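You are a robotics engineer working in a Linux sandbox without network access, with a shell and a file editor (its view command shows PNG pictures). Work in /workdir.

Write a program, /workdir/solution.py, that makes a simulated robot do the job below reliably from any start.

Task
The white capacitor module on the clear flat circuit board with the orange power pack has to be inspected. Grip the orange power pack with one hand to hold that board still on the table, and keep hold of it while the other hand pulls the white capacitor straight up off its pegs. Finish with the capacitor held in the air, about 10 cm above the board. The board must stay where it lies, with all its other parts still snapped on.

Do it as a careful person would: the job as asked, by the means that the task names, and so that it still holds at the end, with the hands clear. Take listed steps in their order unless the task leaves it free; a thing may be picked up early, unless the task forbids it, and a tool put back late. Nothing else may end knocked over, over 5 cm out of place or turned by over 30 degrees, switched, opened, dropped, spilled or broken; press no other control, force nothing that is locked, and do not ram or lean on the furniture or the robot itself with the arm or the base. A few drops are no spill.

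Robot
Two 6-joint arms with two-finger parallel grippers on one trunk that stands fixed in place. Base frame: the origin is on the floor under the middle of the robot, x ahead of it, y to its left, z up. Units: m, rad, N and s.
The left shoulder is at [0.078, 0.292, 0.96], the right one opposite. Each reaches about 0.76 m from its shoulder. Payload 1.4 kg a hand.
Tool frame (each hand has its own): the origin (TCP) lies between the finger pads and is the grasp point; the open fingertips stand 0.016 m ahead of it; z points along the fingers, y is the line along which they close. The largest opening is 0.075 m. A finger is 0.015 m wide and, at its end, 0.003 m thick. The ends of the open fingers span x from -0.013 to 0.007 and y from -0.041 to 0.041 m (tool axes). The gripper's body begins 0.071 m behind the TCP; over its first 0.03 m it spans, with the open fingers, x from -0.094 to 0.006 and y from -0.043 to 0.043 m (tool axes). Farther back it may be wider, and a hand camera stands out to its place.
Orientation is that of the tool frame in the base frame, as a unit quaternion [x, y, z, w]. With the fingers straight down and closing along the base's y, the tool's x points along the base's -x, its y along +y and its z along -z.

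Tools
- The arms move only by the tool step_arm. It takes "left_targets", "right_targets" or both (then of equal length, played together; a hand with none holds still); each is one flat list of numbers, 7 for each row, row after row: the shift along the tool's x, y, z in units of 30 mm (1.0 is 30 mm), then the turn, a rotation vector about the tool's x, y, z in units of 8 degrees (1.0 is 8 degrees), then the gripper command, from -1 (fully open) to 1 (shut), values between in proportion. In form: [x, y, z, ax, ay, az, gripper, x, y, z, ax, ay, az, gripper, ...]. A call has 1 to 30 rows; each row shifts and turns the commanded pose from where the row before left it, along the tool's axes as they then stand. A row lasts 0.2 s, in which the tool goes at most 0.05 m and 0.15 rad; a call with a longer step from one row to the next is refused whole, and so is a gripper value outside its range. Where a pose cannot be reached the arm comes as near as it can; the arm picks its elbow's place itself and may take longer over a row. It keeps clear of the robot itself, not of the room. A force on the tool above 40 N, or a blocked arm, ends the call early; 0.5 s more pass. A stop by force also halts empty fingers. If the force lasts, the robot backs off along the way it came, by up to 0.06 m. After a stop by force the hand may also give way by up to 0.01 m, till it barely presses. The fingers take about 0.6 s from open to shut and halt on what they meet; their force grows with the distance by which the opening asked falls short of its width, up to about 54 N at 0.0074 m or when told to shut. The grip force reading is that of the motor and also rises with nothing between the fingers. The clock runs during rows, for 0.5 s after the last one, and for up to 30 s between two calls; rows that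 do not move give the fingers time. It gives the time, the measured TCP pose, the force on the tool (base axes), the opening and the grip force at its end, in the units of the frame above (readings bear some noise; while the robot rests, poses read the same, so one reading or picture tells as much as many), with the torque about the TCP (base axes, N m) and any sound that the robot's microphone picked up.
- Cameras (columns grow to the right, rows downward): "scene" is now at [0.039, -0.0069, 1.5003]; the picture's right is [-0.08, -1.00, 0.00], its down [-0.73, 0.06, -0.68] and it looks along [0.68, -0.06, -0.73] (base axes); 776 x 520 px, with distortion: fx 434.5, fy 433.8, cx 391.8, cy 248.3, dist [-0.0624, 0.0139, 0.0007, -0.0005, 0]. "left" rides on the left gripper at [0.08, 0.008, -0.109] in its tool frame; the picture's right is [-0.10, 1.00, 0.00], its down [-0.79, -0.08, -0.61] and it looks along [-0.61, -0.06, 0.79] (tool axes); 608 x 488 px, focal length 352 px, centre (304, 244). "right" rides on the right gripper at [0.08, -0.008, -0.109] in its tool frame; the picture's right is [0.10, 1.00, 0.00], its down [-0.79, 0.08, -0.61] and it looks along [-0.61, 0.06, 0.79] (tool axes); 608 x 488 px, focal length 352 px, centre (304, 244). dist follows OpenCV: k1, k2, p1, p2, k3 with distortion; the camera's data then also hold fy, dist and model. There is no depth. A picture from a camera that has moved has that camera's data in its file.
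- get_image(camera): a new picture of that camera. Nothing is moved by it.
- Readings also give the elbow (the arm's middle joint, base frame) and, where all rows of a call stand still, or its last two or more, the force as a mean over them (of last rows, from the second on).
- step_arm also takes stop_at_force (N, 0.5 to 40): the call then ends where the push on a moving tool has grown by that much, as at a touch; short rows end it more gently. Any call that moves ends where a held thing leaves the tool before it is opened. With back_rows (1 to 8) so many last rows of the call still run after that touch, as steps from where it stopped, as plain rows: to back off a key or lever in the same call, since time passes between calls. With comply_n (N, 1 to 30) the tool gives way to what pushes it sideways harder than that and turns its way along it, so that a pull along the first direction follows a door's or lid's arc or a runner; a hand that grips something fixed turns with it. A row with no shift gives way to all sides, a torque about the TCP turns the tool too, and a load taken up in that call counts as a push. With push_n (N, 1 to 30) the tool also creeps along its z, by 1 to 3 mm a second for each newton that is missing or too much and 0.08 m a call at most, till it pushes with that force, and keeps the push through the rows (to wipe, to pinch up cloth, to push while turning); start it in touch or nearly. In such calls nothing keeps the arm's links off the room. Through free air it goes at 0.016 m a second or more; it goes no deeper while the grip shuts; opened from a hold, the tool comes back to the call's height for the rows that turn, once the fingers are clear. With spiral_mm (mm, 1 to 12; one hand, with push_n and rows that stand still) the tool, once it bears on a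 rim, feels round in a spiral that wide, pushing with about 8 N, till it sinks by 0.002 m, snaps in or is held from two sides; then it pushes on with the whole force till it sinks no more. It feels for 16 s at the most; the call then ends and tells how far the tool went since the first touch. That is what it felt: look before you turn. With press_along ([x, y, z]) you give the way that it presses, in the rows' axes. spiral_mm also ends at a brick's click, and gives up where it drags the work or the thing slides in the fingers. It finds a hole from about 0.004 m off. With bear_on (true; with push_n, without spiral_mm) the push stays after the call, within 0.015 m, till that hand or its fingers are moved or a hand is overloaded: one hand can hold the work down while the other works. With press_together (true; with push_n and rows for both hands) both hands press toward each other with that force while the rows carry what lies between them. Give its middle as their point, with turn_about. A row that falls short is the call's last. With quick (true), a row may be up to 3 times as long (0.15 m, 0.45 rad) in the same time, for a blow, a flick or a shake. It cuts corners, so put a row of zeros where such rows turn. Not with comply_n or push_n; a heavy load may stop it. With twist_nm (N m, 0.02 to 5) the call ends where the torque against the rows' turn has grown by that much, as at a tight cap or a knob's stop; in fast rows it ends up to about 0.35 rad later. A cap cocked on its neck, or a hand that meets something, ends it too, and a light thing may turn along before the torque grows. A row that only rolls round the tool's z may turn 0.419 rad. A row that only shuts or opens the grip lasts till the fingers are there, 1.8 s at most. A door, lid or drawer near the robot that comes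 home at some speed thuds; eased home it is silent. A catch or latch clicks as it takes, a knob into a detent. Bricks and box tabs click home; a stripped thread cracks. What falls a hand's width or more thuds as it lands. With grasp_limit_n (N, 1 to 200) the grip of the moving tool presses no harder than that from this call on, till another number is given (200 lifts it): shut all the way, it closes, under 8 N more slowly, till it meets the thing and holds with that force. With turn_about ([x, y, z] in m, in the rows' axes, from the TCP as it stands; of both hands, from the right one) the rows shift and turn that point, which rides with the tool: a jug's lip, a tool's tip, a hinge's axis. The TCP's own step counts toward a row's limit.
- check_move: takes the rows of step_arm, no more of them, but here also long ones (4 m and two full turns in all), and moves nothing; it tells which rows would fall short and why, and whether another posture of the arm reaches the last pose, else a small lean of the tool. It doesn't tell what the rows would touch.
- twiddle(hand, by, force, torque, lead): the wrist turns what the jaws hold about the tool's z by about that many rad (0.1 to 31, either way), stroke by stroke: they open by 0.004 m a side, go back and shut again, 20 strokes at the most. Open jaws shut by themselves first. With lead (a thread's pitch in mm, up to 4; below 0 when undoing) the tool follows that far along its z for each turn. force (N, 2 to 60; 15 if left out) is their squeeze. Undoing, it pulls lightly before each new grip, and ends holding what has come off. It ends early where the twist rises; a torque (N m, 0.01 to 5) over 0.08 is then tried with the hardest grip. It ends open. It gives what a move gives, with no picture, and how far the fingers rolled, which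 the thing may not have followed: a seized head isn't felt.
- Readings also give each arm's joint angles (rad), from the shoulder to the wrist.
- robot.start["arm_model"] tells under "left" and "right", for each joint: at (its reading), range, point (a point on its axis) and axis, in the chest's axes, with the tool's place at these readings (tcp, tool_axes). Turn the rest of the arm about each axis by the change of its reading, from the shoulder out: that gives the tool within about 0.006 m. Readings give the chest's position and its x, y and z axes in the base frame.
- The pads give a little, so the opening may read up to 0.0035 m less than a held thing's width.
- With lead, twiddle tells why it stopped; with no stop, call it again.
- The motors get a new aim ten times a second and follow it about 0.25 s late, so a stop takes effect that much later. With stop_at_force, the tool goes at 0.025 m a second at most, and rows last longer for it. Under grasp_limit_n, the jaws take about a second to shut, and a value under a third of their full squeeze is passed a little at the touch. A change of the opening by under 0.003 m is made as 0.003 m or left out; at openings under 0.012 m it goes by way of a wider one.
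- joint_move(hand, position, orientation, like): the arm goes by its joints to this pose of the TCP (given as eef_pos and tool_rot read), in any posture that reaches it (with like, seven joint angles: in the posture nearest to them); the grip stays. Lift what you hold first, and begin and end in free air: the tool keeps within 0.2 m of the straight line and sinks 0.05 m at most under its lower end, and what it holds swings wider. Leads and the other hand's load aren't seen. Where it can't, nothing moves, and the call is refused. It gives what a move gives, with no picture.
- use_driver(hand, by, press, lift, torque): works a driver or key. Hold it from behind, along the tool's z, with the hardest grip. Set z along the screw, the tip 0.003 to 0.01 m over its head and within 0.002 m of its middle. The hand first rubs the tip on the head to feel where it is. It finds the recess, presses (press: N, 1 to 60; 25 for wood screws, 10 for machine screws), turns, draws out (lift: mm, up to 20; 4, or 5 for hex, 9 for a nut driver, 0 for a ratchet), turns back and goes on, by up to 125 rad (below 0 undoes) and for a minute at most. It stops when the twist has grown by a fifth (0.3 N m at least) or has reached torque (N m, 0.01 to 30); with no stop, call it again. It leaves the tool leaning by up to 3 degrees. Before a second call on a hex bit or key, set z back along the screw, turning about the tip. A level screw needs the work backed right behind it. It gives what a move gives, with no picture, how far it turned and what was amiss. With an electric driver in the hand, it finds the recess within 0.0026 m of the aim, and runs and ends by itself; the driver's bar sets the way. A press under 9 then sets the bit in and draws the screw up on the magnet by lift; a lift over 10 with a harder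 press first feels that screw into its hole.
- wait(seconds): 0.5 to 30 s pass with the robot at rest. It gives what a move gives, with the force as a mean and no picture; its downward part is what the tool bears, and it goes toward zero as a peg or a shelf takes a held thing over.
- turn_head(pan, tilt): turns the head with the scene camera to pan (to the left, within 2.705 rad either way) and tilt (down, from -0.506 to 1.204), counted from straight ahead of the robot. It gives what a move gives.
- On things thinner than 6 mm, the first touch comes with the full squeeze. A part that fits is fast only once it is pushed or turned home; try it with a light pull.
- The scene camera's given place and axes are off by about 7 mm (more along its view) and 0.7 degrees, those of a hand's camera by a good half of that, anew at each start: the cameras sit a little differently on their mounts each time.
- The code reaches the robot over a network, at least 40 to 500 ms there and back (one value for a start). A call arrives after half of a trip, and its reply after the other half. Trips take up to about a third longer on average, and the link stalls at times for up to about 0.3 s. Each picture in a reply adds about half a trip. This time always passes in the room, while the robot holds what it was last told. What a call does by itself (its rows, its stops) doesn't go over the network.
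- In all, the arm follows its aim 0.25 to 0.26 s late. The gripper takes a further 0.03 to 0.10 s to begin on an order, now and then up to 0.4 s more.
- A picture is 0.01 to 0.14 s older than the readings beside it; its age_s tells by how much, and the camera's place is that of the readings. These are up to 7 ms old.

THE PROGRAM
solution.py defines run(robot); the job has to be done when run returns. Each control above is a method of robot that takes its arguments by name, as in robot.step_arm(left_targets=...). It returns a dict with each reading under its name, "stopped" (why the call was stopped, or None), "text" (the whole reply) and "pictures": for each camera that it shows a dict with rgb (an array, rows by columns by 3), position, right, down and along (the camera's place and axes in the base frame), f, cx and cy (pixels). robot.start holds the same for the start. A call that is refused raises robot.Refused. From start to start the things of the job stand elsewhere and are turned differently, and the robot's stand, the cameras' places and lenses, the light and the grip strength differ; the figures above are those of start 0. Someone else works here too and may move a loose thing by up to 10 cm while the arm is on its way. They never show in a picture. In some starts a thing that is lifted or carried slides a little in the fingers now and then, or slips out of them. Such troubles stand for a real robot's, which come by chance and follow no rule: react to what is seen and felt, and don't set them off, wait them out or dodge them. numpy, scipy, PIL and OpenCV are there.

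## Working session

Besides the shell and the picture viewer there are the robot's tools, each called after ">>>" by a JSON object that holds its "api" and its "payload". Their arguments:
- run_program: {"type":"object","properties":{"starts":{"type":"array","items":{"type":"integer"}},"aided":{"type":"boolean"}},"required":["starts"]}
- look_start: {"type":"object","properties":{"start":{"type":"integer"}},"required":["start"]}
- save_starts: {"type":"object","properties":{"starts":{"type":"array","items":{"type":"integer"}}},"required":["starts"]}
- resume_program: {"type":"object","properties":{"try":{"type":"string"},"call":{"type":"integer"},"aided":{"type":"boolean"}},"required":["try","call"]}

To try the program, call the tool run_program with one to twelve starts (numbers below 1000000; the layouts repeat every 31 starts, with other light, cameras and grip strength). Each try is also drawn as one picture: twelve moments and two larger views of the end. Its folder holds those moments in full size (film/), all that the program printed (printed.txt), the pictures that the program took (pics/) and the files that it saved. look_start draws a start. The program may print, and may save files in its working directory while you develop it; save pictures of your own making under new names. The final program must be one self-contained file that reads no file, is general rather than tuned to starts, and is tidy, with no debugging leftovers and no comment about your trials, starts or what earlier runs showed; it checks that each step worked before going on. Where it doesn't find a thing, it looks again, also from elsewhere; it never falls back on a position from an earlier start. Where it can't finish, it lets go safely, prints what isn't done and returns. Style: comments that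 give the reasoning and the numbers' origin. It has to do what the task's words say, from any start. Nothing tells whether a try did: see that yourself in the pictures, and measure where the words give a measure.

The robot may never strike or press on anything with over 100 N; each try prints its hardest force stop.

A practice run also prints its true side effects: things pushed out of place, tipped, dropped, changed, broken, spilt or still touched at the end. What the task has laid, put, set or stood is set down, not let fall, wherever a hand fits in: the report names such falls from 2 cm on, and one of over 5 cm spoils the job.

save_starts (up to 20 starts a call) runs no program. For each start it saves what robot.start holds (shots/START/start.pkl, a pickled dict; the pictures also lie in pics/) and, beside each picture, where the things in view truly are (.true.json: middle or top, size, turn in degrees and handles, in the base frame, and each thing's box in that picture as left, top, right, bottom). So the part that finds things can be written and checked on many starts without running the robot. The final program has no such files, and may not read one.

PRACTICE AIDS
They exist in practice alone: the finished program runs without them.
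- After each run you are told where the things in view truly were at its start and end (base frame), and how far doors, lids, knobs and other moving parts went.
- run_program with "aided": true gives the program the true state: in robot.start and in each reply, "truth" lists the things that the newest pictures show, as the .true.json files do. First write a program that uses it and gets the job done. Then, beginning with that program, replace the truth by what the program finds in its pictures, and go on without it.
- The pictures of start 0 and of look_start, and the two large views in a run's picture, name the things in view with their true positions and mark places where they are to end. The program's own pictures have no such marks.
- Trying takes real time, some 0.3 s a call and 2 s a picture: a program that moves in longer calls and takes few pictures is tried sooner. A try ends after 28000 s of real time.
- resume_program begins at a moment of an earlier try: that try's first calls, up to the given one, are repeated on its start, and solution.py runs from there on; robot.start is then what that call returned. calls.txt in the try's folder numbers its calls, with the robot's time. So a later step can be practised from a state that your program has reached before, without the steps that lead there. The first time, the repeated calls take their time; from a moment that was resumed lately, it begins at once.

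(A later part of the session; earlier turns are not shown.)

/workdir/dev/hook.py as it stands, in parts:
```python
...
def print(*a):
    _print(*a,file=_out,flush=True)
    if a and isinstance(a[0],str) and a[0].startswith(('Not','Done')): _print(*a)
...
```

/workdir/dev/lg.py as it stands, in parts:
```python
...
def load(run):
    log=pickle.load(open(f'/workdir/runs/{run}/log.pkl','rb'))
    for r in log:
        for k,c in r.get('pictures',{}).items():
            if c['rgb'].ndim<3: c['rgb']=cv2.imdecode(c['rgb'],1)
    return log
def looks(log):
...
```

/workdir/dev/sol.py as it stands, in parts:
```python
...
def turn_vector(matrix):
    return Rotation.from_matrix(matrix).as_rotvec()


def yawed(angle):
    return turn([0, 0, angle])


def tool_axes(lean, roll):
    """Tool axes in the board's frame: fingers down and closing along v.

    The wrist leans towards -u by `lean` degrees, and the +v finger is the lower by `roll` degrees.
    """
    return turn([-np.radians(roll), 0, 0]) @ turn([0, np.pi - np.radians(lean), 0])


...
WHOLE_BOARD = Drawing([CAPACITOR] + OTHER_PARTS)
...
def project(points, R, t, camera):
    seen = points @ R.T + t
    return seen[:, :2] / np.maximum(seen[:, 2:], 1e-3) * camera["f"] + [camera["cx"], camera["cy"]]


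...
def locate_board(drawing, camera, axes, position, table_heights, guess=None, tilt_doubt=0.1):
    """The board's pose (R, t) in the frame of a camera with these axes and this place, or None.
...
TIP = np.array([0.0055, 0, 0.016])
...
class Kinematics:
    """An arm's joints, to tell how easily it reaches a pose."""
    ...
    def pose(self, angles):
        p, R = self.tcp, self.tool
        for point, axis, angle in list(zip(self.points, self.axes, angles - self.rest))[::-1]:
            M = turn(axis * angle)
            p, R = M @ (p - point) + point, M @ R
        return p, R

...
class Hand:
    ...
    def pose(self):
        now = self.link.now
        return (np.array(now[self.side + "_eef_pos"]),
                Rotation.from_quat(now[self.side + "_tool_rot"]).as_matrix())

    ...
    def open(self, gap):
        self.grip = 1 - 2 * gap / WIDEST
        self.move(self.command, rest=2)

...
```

```bash
cd /workdir && cat dev/hook.py && cat dev/mkres.py && cat dev/e7.py && cat dev/summ.py && ls dev runs
```

```text
# ---- development hook ----
import pickle as _pk, traceback as _tb, time as _tm
np.set_printoptions(precision=1, suppress=True, linewidth=220)
_out=open('trace.txt','w'); _print=print
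def print(*a):
    _print(*a,file=_out,flush=True)
    if a and isinstance(a[0],str) and a[0].startswith(('Not','Done')): _print(*a)
_LOG=[]; _call=Link.call; _move=Link.move; _look=Hand.look; _fit=fit_board; _run=run; _plan=Hand.plan_lean; _fits=[]
def _c(self,name,**k):
    r=_call(self,name,**k); _LOG.append(dict(r,name=name,args=k))
    if name=='step_arm':
        extra=[l for l in r['text'].split('\n') if not any(l.startswith(p) for p in('clock','left_','right_','chest','head','left joints','right joints'))]
        if extra: print('   !!',len(_LOG)-1,extra)
    return r
def _m(self,goals,**k):
    d=_move(self,goals,**k); r=self.now
    for h in goals:
        _LOG[-1]['cmd_'+h.side]=h.command
        print(len(_LOG)-1,h.side[0].upper(),'tip',h.tip()*1e3 if h.origin is not None else '','lag',(h.pose()[0]-h.command[0])*1e3,'F',np.array(r[h.side+'_force']),'gap',round(h.gap()*1e3,1),r[h.side+'_gripper_force'],'' if d else 'STOP','t',r['clock'])
    if 'truth' in r and _TRUTH: print('      ',[(t['name'][:5],t['centre'],t['yaw'],t['tilt']) for t in sorted(r['truth'],key=lambda t:t['name']) if t['name'] in('circuit board','capacitor module','power pack')])
    return d
_TRUTH=True
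def _f(*a,**k):
    r=_fit(*a,**k); _fits.append((r[0],round(r[1],2))); return r
def _l(self,*a,**k):
    _fits.clear(); ok=_look(self,*a,**k)
    _LOG[-1]['state']=dict(origin=self.origin,yaw=self.yaw,sag=self.sag,place=self.camera_place,axes=self.camera_axes,ok=ok)
    print('  ',len(_LOG)-1,self.side[0].upper(),'look',ok,_fits,'cal',self.camera_place*1e3,'tip',self.tip()*1e3,'o',self.origin*1e3,'yaw',round(np.degrees(self.yaw),1),'sag',np.degrees(turn_vector(self.sag)))
    return ok
def _p(self,*a,**k):
    _plan(self,*a,**k); print('   lean',self.side,self.lean)
Link.call=_c; Link.move=_m; Hand.look=_l; fit_board=_f; Hand.plan_lean=_p
def run(robot):
    _LOG.append(dict(robot.start))
    try: _run(robot)
    finally:
        for r in _LOG:
            if 'pictures' in r: r['pictures']={k:dict(c,rgb=cv2.imencode('.png',c['rgb'])[1]) for k,c in r['pictures'].items()}
        _pk.dump(_LOG,open('log.pkl','wb'))
"""usage: mkres.py RUN CALL BODYFILE -> solution.py that resumes with the state of that moment"""
import sys,pickle,base64
sys.path.insert(0,'/workdir/dev')
import numpy as np
run,call,body=sys.argv[1],int(sys.argv[2]),open(sys.argv[3]).read()
log=pickle.load(open(f'/workdir/runs/{run}/log.pkl','rb'))
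import re
trace=open(f'/workdir/runs/{run}/trace.txt').read().split('\n')
st={'start':{k:log[0][k] for k in ('arm_model','chest axes','chest position')}}
for side in('left','right'):
    d={}
    for r in log[:call+1]:
        if 'cmd_'+side in r: d['command']=r['cmd_'+side]
        if r.get('name')=='step_arm' and side+'_targets' in r['args']: d['grip']=r['args'][side+'_targets'][-1]
        if 'state' in r and r['args']['camera']==side:
            s=r['state']; d.update(origin=s['origin'],yaw=s['yaw'],sag=s['sag'],camera_place=s['place'],camera_axes=s['axes'])
    for l in trace:
        m=re.match(r'(\d+) [LR] ',l)
        if m and int(m.group(1))>call: break
        m=re.match(r'\s+lean '+side+r' (\d+)',l)
        if m: d['lean']=int(m.group(1))
    from scipy.spatial.transform import Rotation
    c0=log[0]['pictures'][side]; R0=Rotation.from_quat(log[0][side+'_tool_rot']).as_matrix()
    d['given_place']=R0.T@(c0['position']-log[0][side+'_eef_pos'])
    st[side]=d
src=open('/workdir/dev/sol.py').read()+open('/workdir/dev/hook.py').read()
src+=f'''
import base64 as _b
_ST=_pk.loads(_b.b64decode({base64.b64encode(pickle.dumps(st))!r}))
def _job(robot):
    job=Job.__new__(Job); job.link=Link(robot); hs=[]
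    for side in('right','left'):
        h=Hand.__new__(Hand); h.link,h.side=job.link,side; h.arm=Kinematics(_ST['start'],side); h.roll=0; h.__dict__.update(_ST[side]); hs.append(h)
    job.holder,job.puller=job.hands=tuple(hs)
    if hasattr(job,'begin'): job.begin()
    return job
{body}
def _run(robot): exp(_job(robot))
'''
open('/workdir/solution.py','w').write(src)
_TRUTH=False
def exp(job):
    h=job.holder; rng=np.random.default_rng(SEED)
    for k,roll in enumerate(ROLLS):
        h.roll=roll
        place=np.array([-0.083,-0.088,0.018])+rng.uniform(-1,1,3)*[0.002,0.0015,0.001]
        h.settle(above(place,0.036),[0.006,0.003,0.004],step=0.005,tries=3)
        h.look(tilt_doubt=0.01)
        true=h.sag; d=np.radians(rng.uniform(-1,1,3)); h.sag=turn(d)@h.sag
        ok=h.settle(place,[0.003,0.0015,0.0015],step=0.004,tries=6)
        out=[h.tip()*1e3,'|']
        def note(): out.extend([job.link.pops,h.tip()*1e3,round(h.gap()*1e3,1),'|'])
        h.squeeze(10); note()
        h.press(1,0.016); note()
        h.move(h.command,rest=3,grasp_limit_n=30); note()
        h.open(0.064); h.rise(0.025,0.005); h.sag=true
        print('CYC',roll,ok,*out,job.link.pops)
        if job.link.pops: break
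import sys,glob,re
for d in sorted(glob.glob('runs/'+sys.argv[1]+'_*')):
    L=open(d+'/trace.txt').read().split('\n'); out=[]
    for i,l in enumerate(L):
        if '!!' in l:
            m=re.search(r'(\d+) ([LR]) tip \[(.*?)\].*gap ([\d.]+) ([\d.]+)',L[i+1])
            out.append(l.strip()[3:70]+(f' {m.group(2)} w={m.group(3).split()[2]} gap={m.group(4)} f={m.group(5)}' if m else ''))
        if l.startswith('Not'): out.append(l)
    print(d[5:],'calls',max(int(m.group(1)) for l in L for m in [re.match(r'\s*(\d+) [LR]',l)] if m),' | '.join(out))
dev:
base.py
closing.py
closing2.py
ctl0.py
e1.py
e2.py
e3.py
e4.py
e5.py
e6.py
e7.py
exp1.py
hook.py
lg.py
mkres.py
mont.py
mount.py
ori.py
poses.pkl
reach.py
s1.py
sol.py
summ.py
t1.py
t2.py
t3.py
t4.py
t5.py
t6.py
vis0.py

runs:
003_start0
004_start4
005_start0
006_start0
007_start0
007_start1
007_start21
008_start1
008_start22
008_start35
009_start1
010_start35
011_start1
012_start35
013_start35
014_start31
014_start32
014_start33
014_start34
014_start36
014_start37
014_start38
014_start39
015_start40
015_start41
015_start42
015_start43
015_start44
015_start45
015_start46
015_start47
015_start48
015_start49
015_start50
015_start51
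016_start51
017_start45
018_start42
019_start50
020_start47
021_start47
022_start43
023_start47
024_start43
025_start52
025_start53
025_start54
025_start55
025_start56
025_start57
025_start58
025_start59
026_start53
027_start53
028_start53
029_start53
```

```bash
cd /workdir && sed -n 312,432p dev/sol.py
```

```text
    """
    def fit(origin, yaw):
        count, share, R, t = fit_board(drawing, camera, axes.T @ yawed(yaw),
                                       axes.T @ (origin - position), tilt_doubt)
        strayed = np.linalg.norm(position + axes @ t - origin) > 0.07
        return (0, 0.0, R, t) if strayed else (count, share, R, t)

    fits = [fit(*guess)] if guess else []
    if not fits or fits[0][1] < 0.55:
        fits += [fit(*place) for place in likely_places(camera, axes, position, table_heights)]
    count, share, R, t = max(fits, key=lambda fit: fit[0])
    # Chance, or another board of the kit, makes a handful of marks agree; fingers and glare hide
    # up to half of the true ones.
    return (R, t) if count >= 9 and share >= 0.25 else None


def heading(R):
    """The yaw of a nearly level frame."""
    return np.arctan2(R[1, 0] - R[0, 1], R[0, 0] + R[1, 1])


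# ---------------------------------------------------------------------------------------------
# The arms

# The corner of the fingertips on the camera's side, in the tool's frame. It is their lowest point
# when the hand leans, and it is this point that is steered.
TIP = np.array([0.0055, 0, 0.016])
WIDEST = 0.075


def camera_place(grey, camera, axes, nominal, gap):
    """Where a hand's camera truly sits on its tool, told by the open fingertips; or None.

    The mount is off by up to 2 cm along the view, far more than the grips allow.
    """
    zoom, corners = 4, []

    def pixel(point, place):
        return project((point - place)[None], axes.T, 0, camera)[0]

    for side in (-1, 1):
        x0, y0 = (pixel(TIP + [0, side * gap / 2, 0], nominal) - [45, 35]).astype(int)
        window = cv2.GaussianBlur(grey, (0, 0), 0.7)[y0:y0 + 100, x0:x0 + 90]
        window = cv2.resize(window, None, fx=zoom, fy=zoom, interpolation=cv2.INTER_LINEAR)
        dark, light = np.percentile(window[-30 * zoom:], 15), np.median(window[10 * zoom:45 * zoom])
        if light < 1.8 * dark + 10:
            return None
        brush = cv2.getStructuringElement(cv2.MORPH_ELLIPSE, (3 * zoom + 1, 3 * zoom + 1))
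        mask = cv2.morphologyEx(np.uint8(window < (dark + light) / 2), cv2.MORPH_OPEN, brush)
        labels = cv2.connectedComponents(mask)[1]
        # The finger is the dark shape that comes in from below.
        finger = labels == np.bincount(labels[-1], minlength=2)[1:].argmax() + 1
        top = finger.any(1).argmax()
        if top == 0 or top + 13 * zoom > len(finger):
            return None
        rows = [np.flatnonzero(row) for row in finger[top + 8 * zoom:top + 13 * zoom]]
        if not 13 < np.mean([len(row) for row in rows]) / zoom < 20:    # merged with a dark part
            return None
        inner = np.mean([row[-1] + 1 if side < 0 else row[0] for row in rows])
        corners.append((side, x0 + inner / zoom - 0.5, y0 + top / zoom - 0.5))

    def misfit(place):
        # The top of the shape is the tip's corner; its inner edge, 10 pixels lower, is the tip's
        # end 5 mm farther along.
        return np.ravel([(pixel(TIP + [0, side * (gap / 2 + 0.001), 0], place)[1] - row,
                          pixel(TIP + [-0.005, side * gap / 2, 0], place)[0] - column)
                         for side, column, row in corners])

    fit = least_squares(misfit, nominal, x_scale=1e-3)
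    return fit.x if np.abs(fit.fun).max() < 2 else None


class Kinematics:
    """An arm's joints, to tell how easily it reaches a pose."""

    def __init__(self, start, side):
        model = start["arm_model"][side]
        moving = [i for i, (low, high) in enumerate(model["range"]) if high > low]
        chest, origin = np.array(start["chest axes"]).T, np.array(start["chest position"])
        self.rest = np.array(model["at"])[moving]
        self.low, self.high = np.array(model["range"])[moving].T
        self.points = np.array(model["point"])[moving] @ chest.T + origin
        self.axes = np.array(model["axis"])[moving] @ chest.T
        self.tcp, self.tool = chest @ model["tcp"] + origin, chest @ np.array(model["tool_axes"]).T

    def pose(self, angles):
        p, R = self.tcp, self.tool
        for point, axis, angle in list(zip(self.points, self.axes, angles - self.rest))[::-1]:
            M = turn(axis * angle)
            p, R = M @ (p - point) + point, M @ R
        return p, R

    def margin(self, p, R):
        """How far (rad) the joints stay from their ends at this pose; below 0 if out of reach."""
        def misfit(angles):
            q, S = self.pose(angles)
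            return np.r_[q - p, 0.2 * turn_vector(S @ R.T)]

        first = np.clip(self.rest, self.low + 0.01, self.high - 0.01)
        fit = least_squares(misfit, first, bounds=(self.low, self.high), xtol=1e-5)
        miss = np.linalg.norm(fit.fun)
        return -miss if miss > 0.001 else min((fit.x - self.low).min(), (self.high - fit.x).min())


class Link:
    """The robot and its latest readings."""

    def __init__(self, robot):
        self.robot, self.now = robot, robot.start
        self.pops = 0                           # parts heard coming off their snaps

    def call(self, name, **arguments):
        reply = getattr(self.robot, name)(**arguments)
        self.pops += sum(line.count("pop") for line in reply["text"].splitlines()
                         if line.startswith("heard"))
        if "left_eef_pos" in reply:
            self.now = reply
        return reply

    def picture(self, camera):
        return undistorted(self.call("get_image", camera=camera)["pictures"][camera])
```

```bash
cd /workdir && cat runs/025_start55/trace.txt | cut -c1-220; cat dev/reach.py
```

```text
   lean right 14
   lean left 14
2 R tip [-123.8 -209.   123.2] lag [-3.8 -0.3  3.2] F [-11.   -1.8  -2.7] gap 75.0 0.1  t 5.2
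2 L tip [-41.2 208.1 123.5] lag [-0.6 -2.2  3.6] F [-2.2 -0.7  0.7] gap 75.0 0.1  t 5.2
   lean right 14
   lean left 18
5 R tip [-98.1 -88.9 103.1] lag [-0.2 -0.1  3.7] F [-5.6 -4.4 -0.7] gap 75.0 0.1  t 7.5
5 L tip [-19.2  99.4  96.6] lag [-0.7  1.3  3.1] F [-5.   3.8 -1.1] gap 75.0 0.0  t 7.5
   6 R look True [(38, 0.81)] cal [  80.9   -5.5 -112.7] tip [-106.6  -91.7  104.6] o [538.1  49.8 797.7] yaw 20.7 sag [-0.5  0.2  0. ]
   7 L look True [(36, 0.9)] cal [  76.1    8.9 -105.9] tip [-30.7  93.3  99. ] o [540.9  51.9 797.4] yaw 19.4 sag [-2.3 -2.8 -0. ]
   lean right 14
   lean left 22
8 R tip [-84.6 -89.   60. ] lag [-1.5 -0.7  5. ] F [-5.4 -2.6 -1.1] gap 75.0 0.0  t 10.3
   9 R look True [(30, 0.64)] cal [  80.9   -5.5 -112.7] tip [-86.1 -88.4  59.2] o [539.   49.7 798. ] yaw 20.6 sag [-0.5  0.4  0. ]
10 R tip [-85.2 -88.8  59.7] lag [-1.5 -0.7  5. ] F [-5.6 -2.4  0.6] gap 64.0 0.0  t 12.0
11 R tip [-79.6 -88.6  33. ] lag [1.4 0.8 8.1] F [-1.5 -0.4  1. ] gap 64.0 0.0  t 13.9
   12 R look True [(20, 0.43), (21, 0.46), (20, 0.43), (20, 0.43)] cal [  80.9   -5.5 -112.7] tip [-80.7 -87.   32.2] o [539.6  48.4 798.2] yaw 20.6 sag [-0.6  0.3  0. ]
13 R tip [-81.4 -88.1  15.9] lag [1.6 2.2 8.9] F [-1.1  0.2  1.5] gap 64.0 0.0  t 17.5
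14 R tip [-81.  -88.3  12.8] lag [ 2.   2.1 18.3] F [4.2 3.5 6.9] gap 64.0 0.0  t 19.4
15 R tip [-80.3 -88.8  13.1] lag [ 2.7  1.9 18.6] F [1.1 0.9 6.2] gap 55.9 9.2  t 22.8
16 R tip [-80.3 -88.8  13.1] lag [ 2.7  1.9 18.6] F [1.  1.9 5.8] gap 55.9 8.8  t 24.1
   17 L look True [(37, 0.93)] cal [  76.1    8.9 -105.9] tip [-30.9  92.5  99.5] o [541.3  52.  797.2] yaw 19.4 sag [-2.2 -2.8 -0. ]
18 L tip [-5.7 95.2 61. ] lag [-0.8 -3.   6. ] F [-0.7  0.3  1.6] gap 75.0 0.0  t 26.4
   19 L look True [(22, 0.81)] cal [  76.1    8.9 -105.9] tip [-7.9 93.4 61. ] o [542.8  54.8 797.5] yaw 19.7 sag [-1.9 -3.1 -0. ]
20 L tip [-6.5 93.  60.2] lag [ 0.1 -2.8  5.4] F [ 0.5 -0.8  2.1] gap 36.0 0.0  t 28.1
21 L tip [-2.7 98.  32.3] lag [ 1.4 -2.5  7.7] F [-0.8 -0.8  1.9] gap 36.0 0.1  t 30.2
   22 L look True [(13, 0.62)] cal [  76.1    8.9 -105.9] tip [-2.  97.9 32.1] o [541.5  54.3 797.9] yaw 19.7 sag [-2.2 -2.8 -0. ]
23 L tip [-2.7 99.   6.4] lag [ 1.7 -1.5  5.9] F [ 0.2 -1.5  2.2] gap 36.0 0.2  t 32.5
24 L tip [-4.2 98.9  6.1] lag [ 1.3 -0.7  3.5] F [-2.9  0.5  0. ] gap 36.0 0.1  t 33.7
25 L tip [-3.7 98.7  6.1] lag [ 1.5 -0.2  1.9] F [0.8 0.3 0.7] gap 36.0 0.2  t 34.6
26 L tip [-4.4 98.5  6.1] lag [ 1.  -0.1  0.2] F [-0.6  1.   0.1] gap 36.0 0.0  t 35.6
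27 L tip [-4.5 98.6  5.6] lag [ 0.5  0.2 -1.9] F [ 3.  -1.6 -0.8] gap 36.0 0.1  t 36.5
28 L tip [-4.5 98.9  5.7] lag [ 0.   0.7 -3.8] F [ 2.2 -1.5 -0.5] gap 36.0 0.1  t 37.7
29 L tip [-5.7 99.4  5.7] lag [-1.7  1.2 -5.7] F [-0.4  0.  -1.6] gap 36.0 0.3  t 38.9
30 L tip [-5.8 98.8  6.3] lag [-2.9  1.1 -7.1] F [-5.3  2.5 -1.8] gap 36.0 0.1  t 40.0
31 L tip [-5.1 99.   7.2] lag [-2.4  1.5 -6.2] F [-0.4  0.8 -1.6] gap 36.0 0.1  t 41.2
32 L tip [ -4.8 100.    6.7] lag [ 2.5 -0.5  5.7] F [-0.4  0.1  1.1] gap 36.0 0.1  t 42.5
33 L tip [ -9.9 103.9  21.9] lag [-3.2  1.3 -9.1] F [-3.8  1.8 -2. ] gap 36.0 0.1  t 44.5
   lean left 18
34 L tip [-24.3 106.7  92.9] lag [-0.2  2.7 -7.1] F [ 5.6 -3.7  1. ] gap 36.0 0.1  t 46.6
   35 L look True [(28, 0.9)] cal [  76.1    8.9 -105.9] tip [-25.1 107.4  92.7] o [541.5  53.2 798.3] yaw 19.4 sag [-1.8 -2.9 -0. ]
36 L tip [-5.5 99.5 57.5] lag [-1.9  0.9  2.5] F [-4.5  1.6  0.3] gap 36.0 0.1  t 48.9
   37 L look True [(21, 0.88)] cal [  76.1    8.9 -105.9] tip [-6.7 99.  57.5] o [542.3  54.2 798.2] yaw 19.6 sag [-1.7 -3.2 -0. ]
38 L tip [-0.5 94.2 35. ] lag [ 2.  -1.6  7.4] F [-1.1 -1.1  1.3] gap 36.0 0.1  t 51.2
39 L tip [-3.5 97.6 28.3] lag [ 2.5 -1.8  5.7] F [ 1.6 -0.6  1.1] gap 36.0 0.0  t 52.7
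   40 L look True [(14, 0.67)] cal [  76.1    8.9 -105.9] tip [-3.5 97.7 28.8] o [541.8  54.  797.7] yaw 19.6 sag [-1.9 -2.7 -0. ]
41 L tip [-3.9 98.1 10.5] lag [ 2.2 -1.5  7.6] F [-0.3 -0.1  2.2] gap 36.0 0.0  t 55.0
42 L tip [-4.7 99.1  5.8] lag [ 1.2 -0.6  4.9] F [ 1.2 -0.9  1.1] gap 36.0 0.1  t 55.9
43 L tip [-4.6 99.   5.8] lag [ 0.6 -0.2  3. ] F [-2.   1.1  0.2] gap 36.0 0.0  t 57.1
44 L tip [-4.1 98.7  8.2] lag [0.6 0.2 3.5] F [-5.3  2.6 -0.2] gap 36.0 0.1  t 58.2
45 L tip [-3.6 97.1  7.9] lag [ 1.6 -1.1  3.2] F [-2.5  1.   0.3] gap 22.3 1.4  t 59.6
46 L tip [-3.6 97.   6.5] lag [ 1.6 -1.2 11.8] F [-0.3 -0.3  3.3] gap 22.3 1.6  t 61.4
   !! 47 ['heard: pop']
47 L tip [-3.4 96.8  6.3] lag [ 1.7 -1.3 11.6] F [0.7 0.2 4.1] gap 22.0 5.7  t 63.7
48 L tip [-3.1 97.2  6.3] lag [ 1.9 -0.9 11.6] F [-0.1  0.3  4.4] gap 21.4 19.9  t 65.1
49 L tip [-2.8 97.4  6.4] lag [ 2.1 -0.6 11.7] F [ 0.  -0.5  4.5] gap 21.1 55.2  t 66.4
50 L tip [-2.9 97.4 10.8] lag [-2.2  0.7 -7.3] F [-1.5  0.6 -2.3] gap 21.1 55.4  t 68.2
51 L tip [-3.  98.1 29.2] lag [-2.4  1.3 -8.9] F [-0.1 -0.6 -2.6] gap 21.1 55.0  t 70.1
   52 L look True [(14, 0.74)] cal [  76.1    8.9 -105.9] tip [-3.6 98.5 28.5] o [542.3  53.6 798.4] yaw 19.6 sag [-2.1 -2.6 -0. ]
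53 L tip [ -1.1  96.4 108.2] lag [-0.8  0.9 -7.1] F [-1.2  0.6 -1.2] gap 21.1 55.5  t 72.8
   54 L look True [(24, 0.83)] cal [  76.1    8.9 -105.9] tip [ -1.   96.9 107.8] o [541.7  52.8 798.8] yaw 19.4 sag [-2.  -2.9 -0. ]
55 R tip [-79.6 -88.5  13.5] lag [3.2 2.4 9. ] F [-5.  -1.8  0.5] gap 56.0 8.5  t 74.8
56 R tip [-79.5 -88.1  13.4] lag [3.2 2.8 8.9] F [-5.1 -2.8  0.4] gap 63.9 0.1  t 76.1
57 R tip [-78.4 -87.4  16.7] lag [-2.5 -1.7 -5.6] F [ 1.7  0.  -1.2] gap 64.0 0.1  t 77.7
58 R tip [-77.9 -87.4  42.3] lag [ -2.   -1.5 -10. ] F [-0.6 -1.4 -2.3] gap 64.0 0.1  t 79.6
   lean right 16
59 R tip [-93.7 -88.8  91.7] lag [-0.1 -1.5 -8.3] F [4.7 1.8 0. ] gap 64.0 0.0  t 81.4
exec(open('dev/base.py').read())
st=pickle.load(open('shots/0/start.pkl','rb'))
K={h:Kin(st,h) for h in('left','right')}
L=pickle.load(open('runs/003_start0/log.pkl','rb'))
for i in (8,13,19):
  for h in K:
    p,R=K[h].fk(np.array(L[i][h+'_joint angles'])[K[h].use]); print(h,(p-L[i][h+'_eef_pos'])*1e3,np.degrees(Rot.from_matrix(R@Rot.from_quat(L[i][h+'_tool_rot']).as_matrix().T).as_rotvec()))
Rz=Rot.from_euler('z',20,degrees=True).as_matrix()
for B in [(0.54,0),(0.54,0.05),(0.54,0.1),(0.59,0.05),(0.59,0.1),(0.64,0.15),(0.68,0.1)]:
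    o=np.r_[B,0.8]; print(B)
    for name,h,loc,fn in [('cap','left',[0,0.098,0.022],lambda l:down(20,-l)),('cap up','left',[0,0.098,0.125],lambda l:down(20,-l)),
        ('packB','right',[-0.079,-0.088,0.028],lambda l:down(20,-l)),('packB up','right',[-0.079,-0.088,0.09],lambda l:down(20,-l)),
        ('packA-70','right',[-0.079,-0.088,0.028],lambda l:down(-70,0,l)),('packA110','right',[-0.079,-0.088,0.028],lambda l:down(110,0,-l)),('packA110p','right',[-0.079,-0.088,0.028],lambda l:down(110,15,-l))]:
        for l in range(0,60,2):
            q,e=K[h].ik(o+Rz@loc,fn(l),m=0.1)
            if e<1e-3: print('   ',name,l,q);break
        else: print('   ',name,'none')
```

```bash
cd /workdir && cat dev/lg.py dev/mont.py; ls runs/025_start55 runs/025_start55/pics runs/025_start55/film
```

```text
import sys,pickle; sys.path.insert(0,'/workdir/dev')
import sol
from sol import *
np.set_printoptions(precision=1, suppress=True, linewidth=200)
def load(run):
    log=pickle.load(open(f'/workdir/runs/{run}/log.pkl','rb'))
    for r in log:
        for k,c in r.get('pictures',{}).items():
            if c['rgb'].ndim<3: c['rgb']=cv2.imdecode(c['rgb'],1)
    return log
def looks(log):
    for i,r in enumerate(log):
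        if 'state' in r:
            side=r['args']['camera']; s=r['state']; cam=r['pictures'][side]
            c0=log[0]['pictures'][side]; R0=Rotation.from_quat(log[0][side+'_tool_rot']).as_matrix(); nom=R0.T@(c0['position']-log[0][side+'_eef_pos'])
            Rm=np.c_[cam['right'],cam['down'],cam['along']]@s['axes'].T; p=cam['position']-Rm@nom; true=s['sag']@Rm
            last=[q for q in log[:i] if side+'_eef_pos' in q][-1]; s['creep']=p-last[side+'_eef_pos']
            yield i,side,cam,true@s['axes'],p+true@s['place'],s
import sys,cv2,numpy as np
out,cols,scale=sys.argv[1],int(sys.argv[2]),float(sys.argv[3])
ims=[]
for f in sys.argv[4:]:
    im=cv2.imread(f); im=cv2.resize(im,(int(608*scale),int(488*scale)),interpolation=cv2.INTER_AREA if scale<1 else cv2.INTER_CUBIC)
    cv2.putText(im,f.replace('runs/','').replace('pics/','')[-34:],(3,14),0,0.45,(0,255,255),1); ims.append(im)
while len(ims)%cols: ims.append(ims[0]*0)
cv2.imwrite(out,np.vstack([np.hstack(ims[i:i+cols]) for i in range(0,len(ims),cols)]))
runs/025_start55:
calls.txt
film
film.png
log.pkl
pics
printed.txt
solution.py
trace.txt

runs/025_start55/film:
00_0s.png
01_0s.png
02_10s.png
03_17s.png
04_28s.png
05_34s.png
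06_44s.png
07_51s.png
08_64s.png
09_70s.png
10_81s.png
11_81s.png

runs/025_start55/pics:
000_left.json
000_left.png
000_right.json
000_right.png
000_scene.json
000_scene.png
001_scene.json
001_scene.png
004_right.json
004_right.png
005_left.json
005_left.png
007_right.json
007_right.png
008_left.json
008_left.png
011_right.json
011_right.png
014_right.json
014_right.png
021_left.json
021_left.png
023_left.json
023_left.png
027_left.json
027_left.png
043_left.json
043_left.png
045_left.json
045_left.png
049_left.json
049_left.png
064_left.json
064_left.png
066_left.json
066_left.png
```

```bash
cd /workdir && cat > dev/t7.py <<'E'
from lg import *
log=load('025_start55')
ims=[]
for i,side,cam,axes,pos,s in looks(log):
    if i in (6,9,12,7):
        R=axes.T@yawed(s['yaw']); t=axes.T@(s['origin']-pos)
        c=project(np.array([[-0.085,-0.1,0.03]]),R,t,cam)[0]
        im=cv2.cvtColor(cam['rgb'],cv2.COLOR_RGB2BGR)
        h={6:100,9:130,12:160,7:100}[i]
        x0,y0=int(max(c[0]-h,0)),int(max(c[1]-h,0))
        crop=im[y0:y0+2*h,x0:x0+2*h]; pad=np.zeros((2*h,2*h,3),np.uint8); pad[:crop.shape[0],:crop.shape[1]]=crop
        ims.append(cv2.resize(pad,(500,500),interpolation=cv2.INTER_CUBIC)); print(i,x0,y0,500/(2*h), yawed(s['yaw']).T@(pos-s['origin'])*1e3)
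cv2.imwrite('/tmp/a.png',np.vstack([np.hstack(ims[:2]),np.hstack(ims[2:])]))
E
cd dev && python3 t7.py
```

```text
6 186 35 2.5 [-211.   -96.9  211.1]
7 0 0 2.5 [-138.8  106.2  188.9]
9 146 24 1.9230769230769231 [-190.   -94.   166.2]
12 108 24 1.5625 [-185.8  -92.2  138.1]
```

View /tmp/a.png

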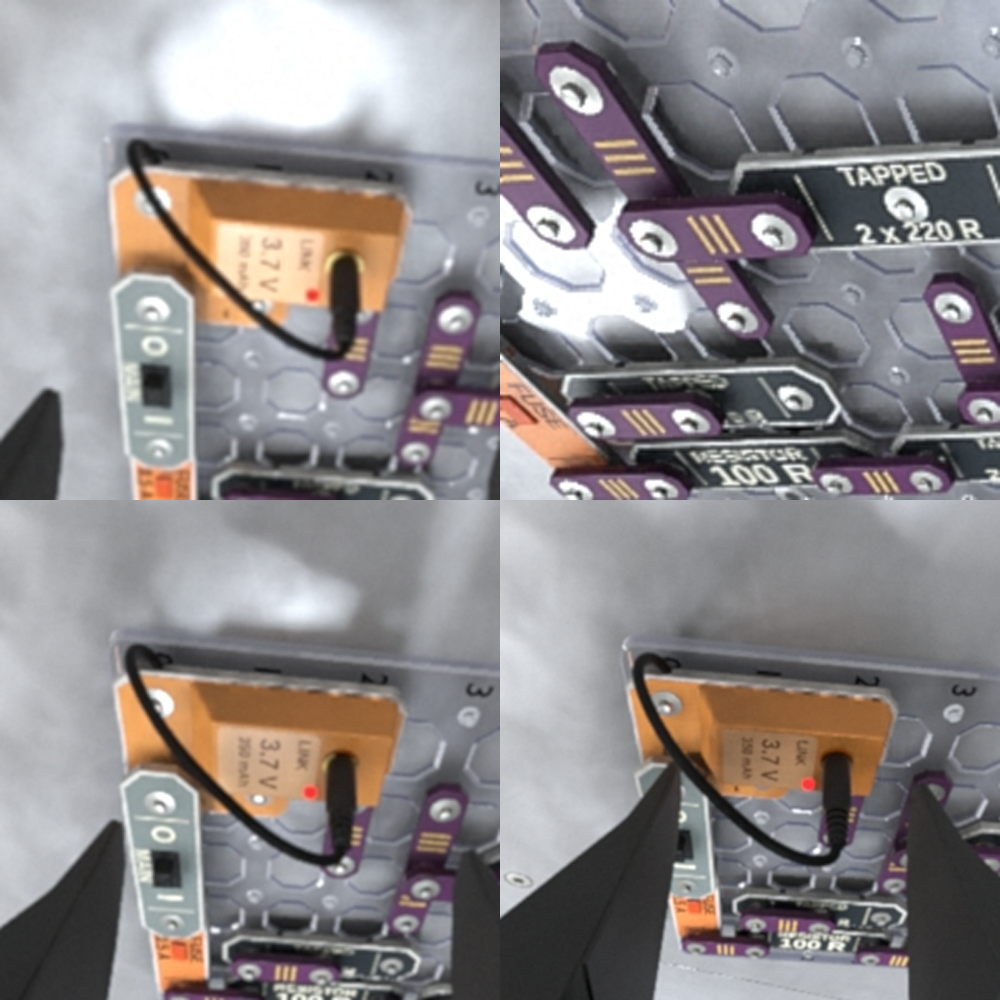

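```bash
cd /workdir && cat > dev/t8.py <<'E'
from lg import *
log=load('025_start55')
views=[]
L={i:(side,cam,axes,pos,s) for i,side,cam,axes,pos,s in looks(log)}
for i in (3,6,12,7,17,54):
    if i in L:
        side,cam,axes,pos,s=L[i]; R=axes.T@yawed(s['yaw']); t=axes.T@(s['origin']-pos)
    else:
        cam=log[i]['pictures']['right']; axes=np.c_[cam['right'],cam['down'],cam['along']]
        s=L[6][4]
        R,t=locate_board(WHOLE_BOARD,cam,axes,cam['position'],[0.8],(s['origin'],s['yaw']))
    views.append((i,cam,R,t)); print(i,-R.T@t*1e3)
pickle.dump(views,open('/tmp/views.pkl','wb'))
ims=[]
for i,cam,R,t in views:
    c=project(np.array([[-0.088,-0.105,0.035]]),R,t,cam)[0]
    im=cv2.cvtColor(cam['rgb'],cv2.COLOR_RGB2BGR); h=90 if i!=12 else 140
    M=np.array([[400/(2*h),0,-(c[0]-h)*400/(2*h)],[0,400/(2*h),-(c[1]-h)*400/(2*h)]])
    ims.append(cv2.warpAffine(im,M,(400,400),flags=cv2.INTER_CUBIC))
cv2.imwrite('/tmp/a.png',np.vstack([np.hstack(ims[:3]),np.hstack(ims[3:])]))
E
cd dev && python3 t8.py
```

```text
3 [-234.7 -214.4  230.9]
6 [-211.   -96.8  211.1]
12 [-185.9  -92.   138.1]
7 [-138.9  106.2  188.9]
17 [-139.4  105.6  189. ]
54 [-106.5  106.2  201.3]
```

View /tmp/a.png

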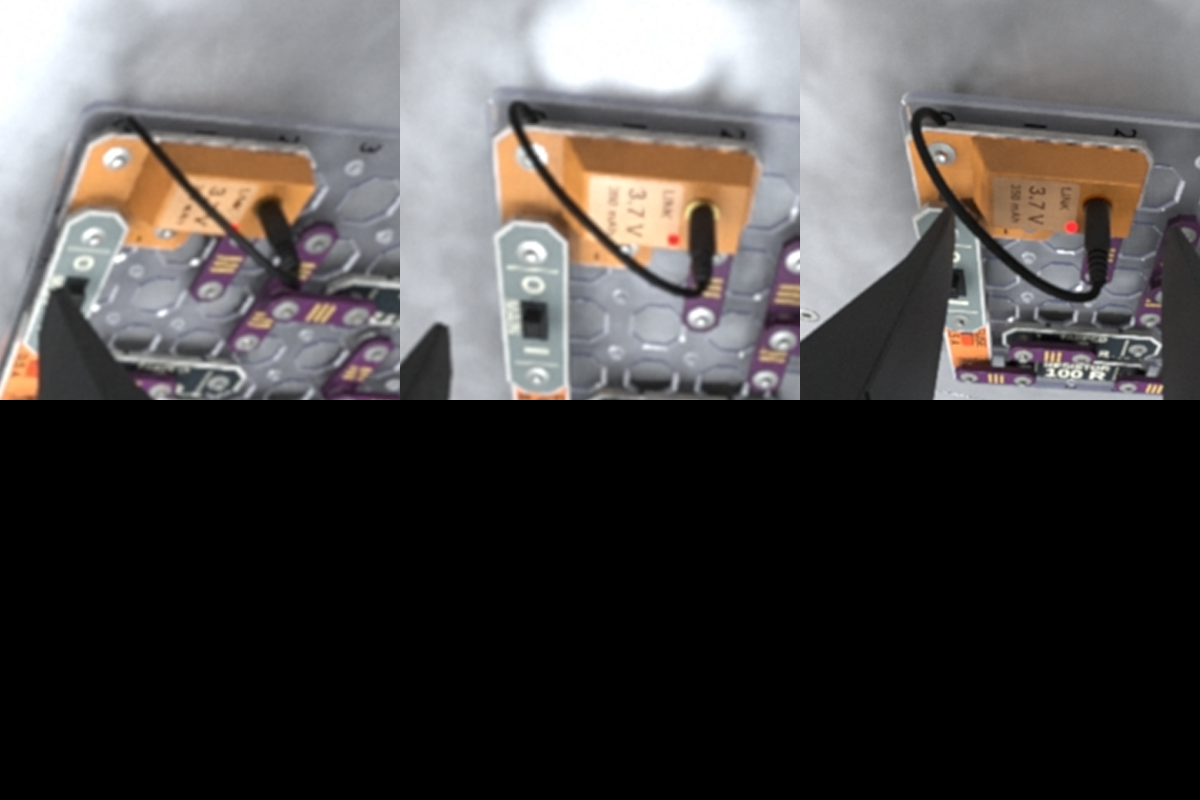

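```bash
cd /workdir && cat > dev/t9.py <<'E'
from lg import *
views=pickle.load(open('/tmp/views.pkl','rb'))
def pix(k,p):
    i,cam,R,t=views[k]; c=project(np.array([[-0.088,-0.105,0.035]]),R,t,cam)[0]; h=90 if i!=12 else 140
    return (np.array(p,float)-[400*k,0])*(2*h)/400+c-h
A=np.array([pix(0,p) for p in [(292,286),(262,257),(235,232),(200,197),(165,160),(143,133),(128,118)]])
A=np.vstack([np.linspace(a,b,30) for a,b in zip(A[:-1],A[1:])])
C=np.array([pix(2,p) for p in [(1095,293),(1075,298),(1040,283),(1000,250),(970,220),(940,180),(920,140),(917,118),(930,109)]])
C=np.vstack([np.linspace(a,b,30) for a,b in zip(C[:-1],C[1:])])
for p in [(690,292),(660,283),(630,262),(600,238),(570,208),(545,178),(525,148),(515,115)]:
    i,cam,R,t=views[1]; q=pix(1,p); d=np.r_[(q-[cam['cx'],cam['cy']])/cam['f'],1]
    P=(np.linspace(0.13,0.26,400)[:,None]*d-t)@R
    e=np.linalg.norm(project(P,*views[0][2:],views[0][1])[:,None]-A,axis=2).min(1)
    e2=np.linalg.norm(project(P,*views[2][2:],views[2][1])[:,None]-C,axis=2).min(1)
    print(P[e.argmin()]*1e3,round(e.min(),2),round(e2[e.argmin()],2))
E
cd dev && python3 t9.py
```

```text
[-78.5 -80.1  57. ] 0.14 3.48
[-87.2 -88.4  64.8] 0.06 1.8
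[-92.8 -96.   64.9] 0.19 3.24
[ -96.8 -103.4   62.2] 0.16 5.01
[-100.4 -110.8   56.9] 0.25 5.2
[-103.  -117.3   49.9] 0.15 5.49
[-104.3 -123.1   40.3] 0.12 5.01
[-104.  -127.5   25.6] 0.13 0.91
```

```bash
cd /workdir && cat > dev/t10.py <<'E'
from lg import *
st=pickle.load(open('/workdir/shots/0/start.pkl','rb'))
def ik(K,p,R):
    def misfit(a):
        q,S=K.pose(a); return np.r_[q-p,0.2*turn_vector(S@R.T)]
    f=least_squares(misfit,np.clip(K.rest,K.low+.01,K.high-.01),bounds=(K.low,K.high)); return f.x,np.linalg.norm(f.fun)
np.set_printoptions(precision=2)
for side,tips,roll in(('right',[[-0.079,-0.088,0.018],[-0.079,-0.088,0.055]],8),('left',[[-0.004,0.098,0.008],[-0.004,0.098,0.108]],0)):
    K=Kinematics(st,side); print(side,K.low,K.high)
    for B in [(0.54,0),(0.54,0.1),(0.59,0.0),(0.59,0.05),(0.59,0.1),(0.66,0.15),(0.45,0.0)]:
        o=np.r_[B,0.8]; Y=yawed(np.radians(20)); row=[]
        for lean in (10,14,18,22,26,30,36,42):
            e=[]
            for tip in tips:
                R=Y@tool_axes(lean,roll); q,err=ik(K,o+Y@tip-R@TIP,R); e.append(q[2] if err<1e-3 else 0)
            row.append('%d:%.2f/%.2f'%(lean,*e))
        print(B,*row, q)
E
cd dev && python3 t10.py; grep -h lean ../runs/025_start53/trace.txt | head -8; cut -c1-200 ../runs/029_start53/trace.txt | grep -E "CYC|!!"
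```

```text
right [-2.58 -1.54  0.03 -1.54  0.03 -2.06] [3.02 2.06 3.05 1.54 3.11 2.06]
(0.54, 0) 10:1.02/0.90 14:1.18/1.08 18:1.32/1.24 22:1.45/1.37 26:1.57/1.50 30:1.68/1.61 36:1.84/1.77 42:1.97/1.92 [0.48 0.41 1.92 0.09 1.77 0.01]
(0.54, 0.1) 10:0.00/0.00 14:0.45/0.00 18:0.80/0.64 22:1.01/0.90 26:1.18/1.08 30:1.32/1.24 36:1.50/1.44 42:1.67/1.61 [0.68 0.6  1.61 0.25 1.89 0.17]
(0.59, 0.0) 10:0.00/0.00 14:0.68/0.45 18:0.93/0.81 22:1.12/1.02 26:1.27/1.19 30:1.41/1.33 36:1.59/1.52 42:1.74/1.69 [ 0.43  0.56  1.69  0.16  1.73 -0.03]
(0.59, 0.05) 10:0.00/0.00 14:0.00/0.00 18:0.59/0.00 22:0.88/0.74 26:1.07/0.97 30:1.23/1.15 36:1.43/1.36 42:1.60/1.55 [0.53 0.64 1.55 0.24 1.79 0.04]
(0.59, 0.1) 10:0.00/0.00 14:0.00/0.00 18:0.00/0.00 22:0.24/0.00 26:0.75/0.58 30:0.98/0.87 36:1.23/1.15 42:1.42/1.36 [0.62 0.75 1.36 0.33 1.85 0.11]
(0.66, 0.15) 10:0.00/0.00 14:0.00/0.00 18:0.00/0.00 22:0.00/0.00 26:0.00/0.00 30:0.00/0.00 36:0.00/0.00 42:0.45/0.00 [0.62 1.34 0.24 0.85 1.85 0.11]
(0.45, 0.0) 10:1.59/1.51 14:1.69/1.62 18:1.79/1.72 22:1.89/1.81 26:1.98/1.91 30:2.07/2.00 36:2.20/2.13 42:2.32/2.26 [0.62 0.15 2.26 0.03 1.85 0.11]
left [-2.58 -1.54  0.03 -1.54  0.03 -2.06] [3.02 2.06 3.05 1.54 3.11 2.06]
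(0.54, 0) 10:0.94/0.00 14:1.07/0.65 18:1.18/0.84 22:1.28/0.98 26:1.38/1.10 30:1.46/1.21 36:1.58/1.35 42:1.68/1.48 [0.58 0.52 1.48 0.65 2.14 0.78]
(0.54, 0.1) 10:1.24/0.92 14:1.35/1.06 18:1.46/1.19 22:1.56/1.30 26:1.65/1.41 30:1.73/1.51 36:1.85/1.65 42:1.97/1.77 [0.36 0.33 1.77 0.44 2.02 0.57]
(0.59, 0.0) 10:0.00/0.00 14:0.24/0.00 18:0.68/0.00 22:0.87/0.00 26:1.02/0.58 30:1.14/0.81 36:1.30/1.03 42:1.43/1.21 [0.52 0.69 1.21 0.72 2.11 0.72]
(0.59, 0.05) 10:0.47/0.00 14:0.76/0.00 18:0.94/0.24 22:1.09/0.70 26:1.21/0.90 30:1.32/1.05 36:1.47/1.24 42:1.60/1.40 [0.43 0.58 1.4  0.59 2.06 0.63]
(0.59, 0.1) 10:0.74/0.00 14:0.94/0.24 18:1.09/0.70 22:1.22/0.91 26:1.34/1.06 30:1.45/1.20 36:1.59/1.37 42:1.72/1.53 [0.32 0.5  1.53 0.5  2.   0.53]
(0.66, 0.15) 10:0.00/0.00 14:0.00/0.00 18:0.00/0.00 22:0.50/0.00 26:0.81/0.00 30:1.00/0.58 36:1.22/0.95 42:1.40/1.18 [0.18 0.72 1.18 0.58 1.92 0.41]
(0.45, 0.0) 10:1.56/1.30 14:1.63/1.38 18:1.70/1.45 22:1.76/1.52 26:1.82/1.58 30:1.87/1.65 36:1.95/1.74 42:2.03/1.82 [0.72 0.27 1.82 0.64 2.2  0.93]
   lean right 20
   lean left 14
   lean right 26
   lean right 20
   lean left 24
   lean right 22
   lean left 26
   lean right 26
CYC 8 False [-82.1 -88.7  19. ] | 0 [-81.5 -85.3  18.2] 49.2 | 0 [-81.7 -85.3  18.1] 49.2 | 0 [-81.8 -85.3  17.9] 49.0 | 0
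CYC 8 True [-79.4 -89.1  18. ] | 0 [-79.5 -88.7  16.3] 49.7 | 0 [-80.7 -89.1  15.8] 49.5 | 0 [-80.4 -89.   15.6] 49.2 | 0
CYC 8 False [-85.3 -87.3  13.7] | 0 [-86.2 -86.4  14.3] 55.0 | 0 [-87.8 -86.1  12.6] 54.7 | 0 [-87.8 -86.7  12.4] 54.5 | 0
CYC 8 True [-83.7 -88.4  18.6] | 0 [-83.7 -88.4  17.2] 49.7 | 0 [-85.  -88.5  16.6] 49.7 | 0 [-85.  -88.3  16.2] 49.5 | 0
   !! 61 ["right hand out of reach, approached as far as the arm can: row 6 (row 6: the arm can't take that pose from this posture; short by 0.005 m and 0.0 rad)"]
CYC 8 True [-79.  -86.6  18.3] | 0 [-80.1 -86.5  19.5] 49.7 | 0 [-81.7 -86.6  17.1] 49.7 | 0 [-76.4 -85.8  16.7] 49.2 | 0
   !! 66 ["right hand out of reach, approached as far as the arm can: row 2 (row 2: the arm can't take that pose from this posture; short by 0.006 m and 0.017 rad)"]
CYC 8 False [-94.2 -92.2  35.3] | 0 [-99.7 -87.3  28.2] 12.9 | 0 [-79.  -86.2  33.3] 0.7 | 0 [-79.  -86.2  33. ] 0.7 | 0
   !! 73 ["right hand out of reach, approached as far as the arm can: row 1 (row 1: the arm can't take that pose from this posture; short by 0.005 m and 0.0 rad)"]
   !! 75 ["right hand out of reach, approached as far as the arm can: row 2 (row 2: the arm can't take that pose from this posture; short by 0.005 m and 0.017 rad)"]
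CYC 8 False [-111.8  -82.    19. ] | 0 [-113.7  -82.8   18.2] 0.5 | 0 [-110.6  -81.8   18.7] 0.2 | 0 [-113.3  -82.7   15.8] 0.2 | 0
   !! 82 ["right hand out of reach, approached as far as the arm can: row 2 (row 2: the arm can't take that pose from this posture; short by 0.007 m and 0.0 rad)"]
   !! 84 ["right hand out of reach, approached as far as the arm can: row 2 (row 2: the arm can't take that pose from this posture; short by 0.005 m and 0.017 rad)"]
   !! 90 ["right hand out of reach, approached as far as the arm can: row 6 (row 6: the arm can't take that pose from this posture; short by 0.005 m and 0.0 rad)"]
CYC 8 False [-106.6  -89.4   49.9] | 0 [-103.8  -89.3   48.2] 0.9 | 0 [-98.1 -86.   51.9] 0.9 | 0 [-104.6  -88.9   44.3] 0.9 | 0
   !! 91 ["right hand out of reach, approached as far as the arm can: row 2 (row 2: the arm can't take that pose from this posture; short by 0.005 m and 0.017 rad)"]
   !! 93 ["right hand out of reach, approached as far as the arm can: row 2 (row 2: the arm can't take that pose from this posture; short by 0.004 m and 0.0 rad)"]
CYC 8 False [-104.   -87.2   62.8] | 0 [-112.2  -90.8   42.7] 0.9 | 0 [-108.1  -88.8   26.5] 0.7 | 0 [-108.2  -89.6   26.2] 0.7 | 0
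   !! 100 ["right hand out of reach, approached as far as the arm can: row 2 (row 2: the arm can't take that pose from this posture; short by 0.006 m and 0.017 rad)"]
   !! 102 ["right hand out of reach, approached as far as the arm can: row 2 (row 2: the arm can't take that pose from this posture; short by 0.005 m and 0.017 rad)"]
   !! 104 ['heard: pop, pop']
CYC 8 False [-89.  -81.9  69.2] | 0 [-104.9  -89.8   44.2] 0.0 | 2 [-95.9 -86.   24. ] 0.0 | 2 [-96.2 -85.9  23.6] 0.0 | 2
```

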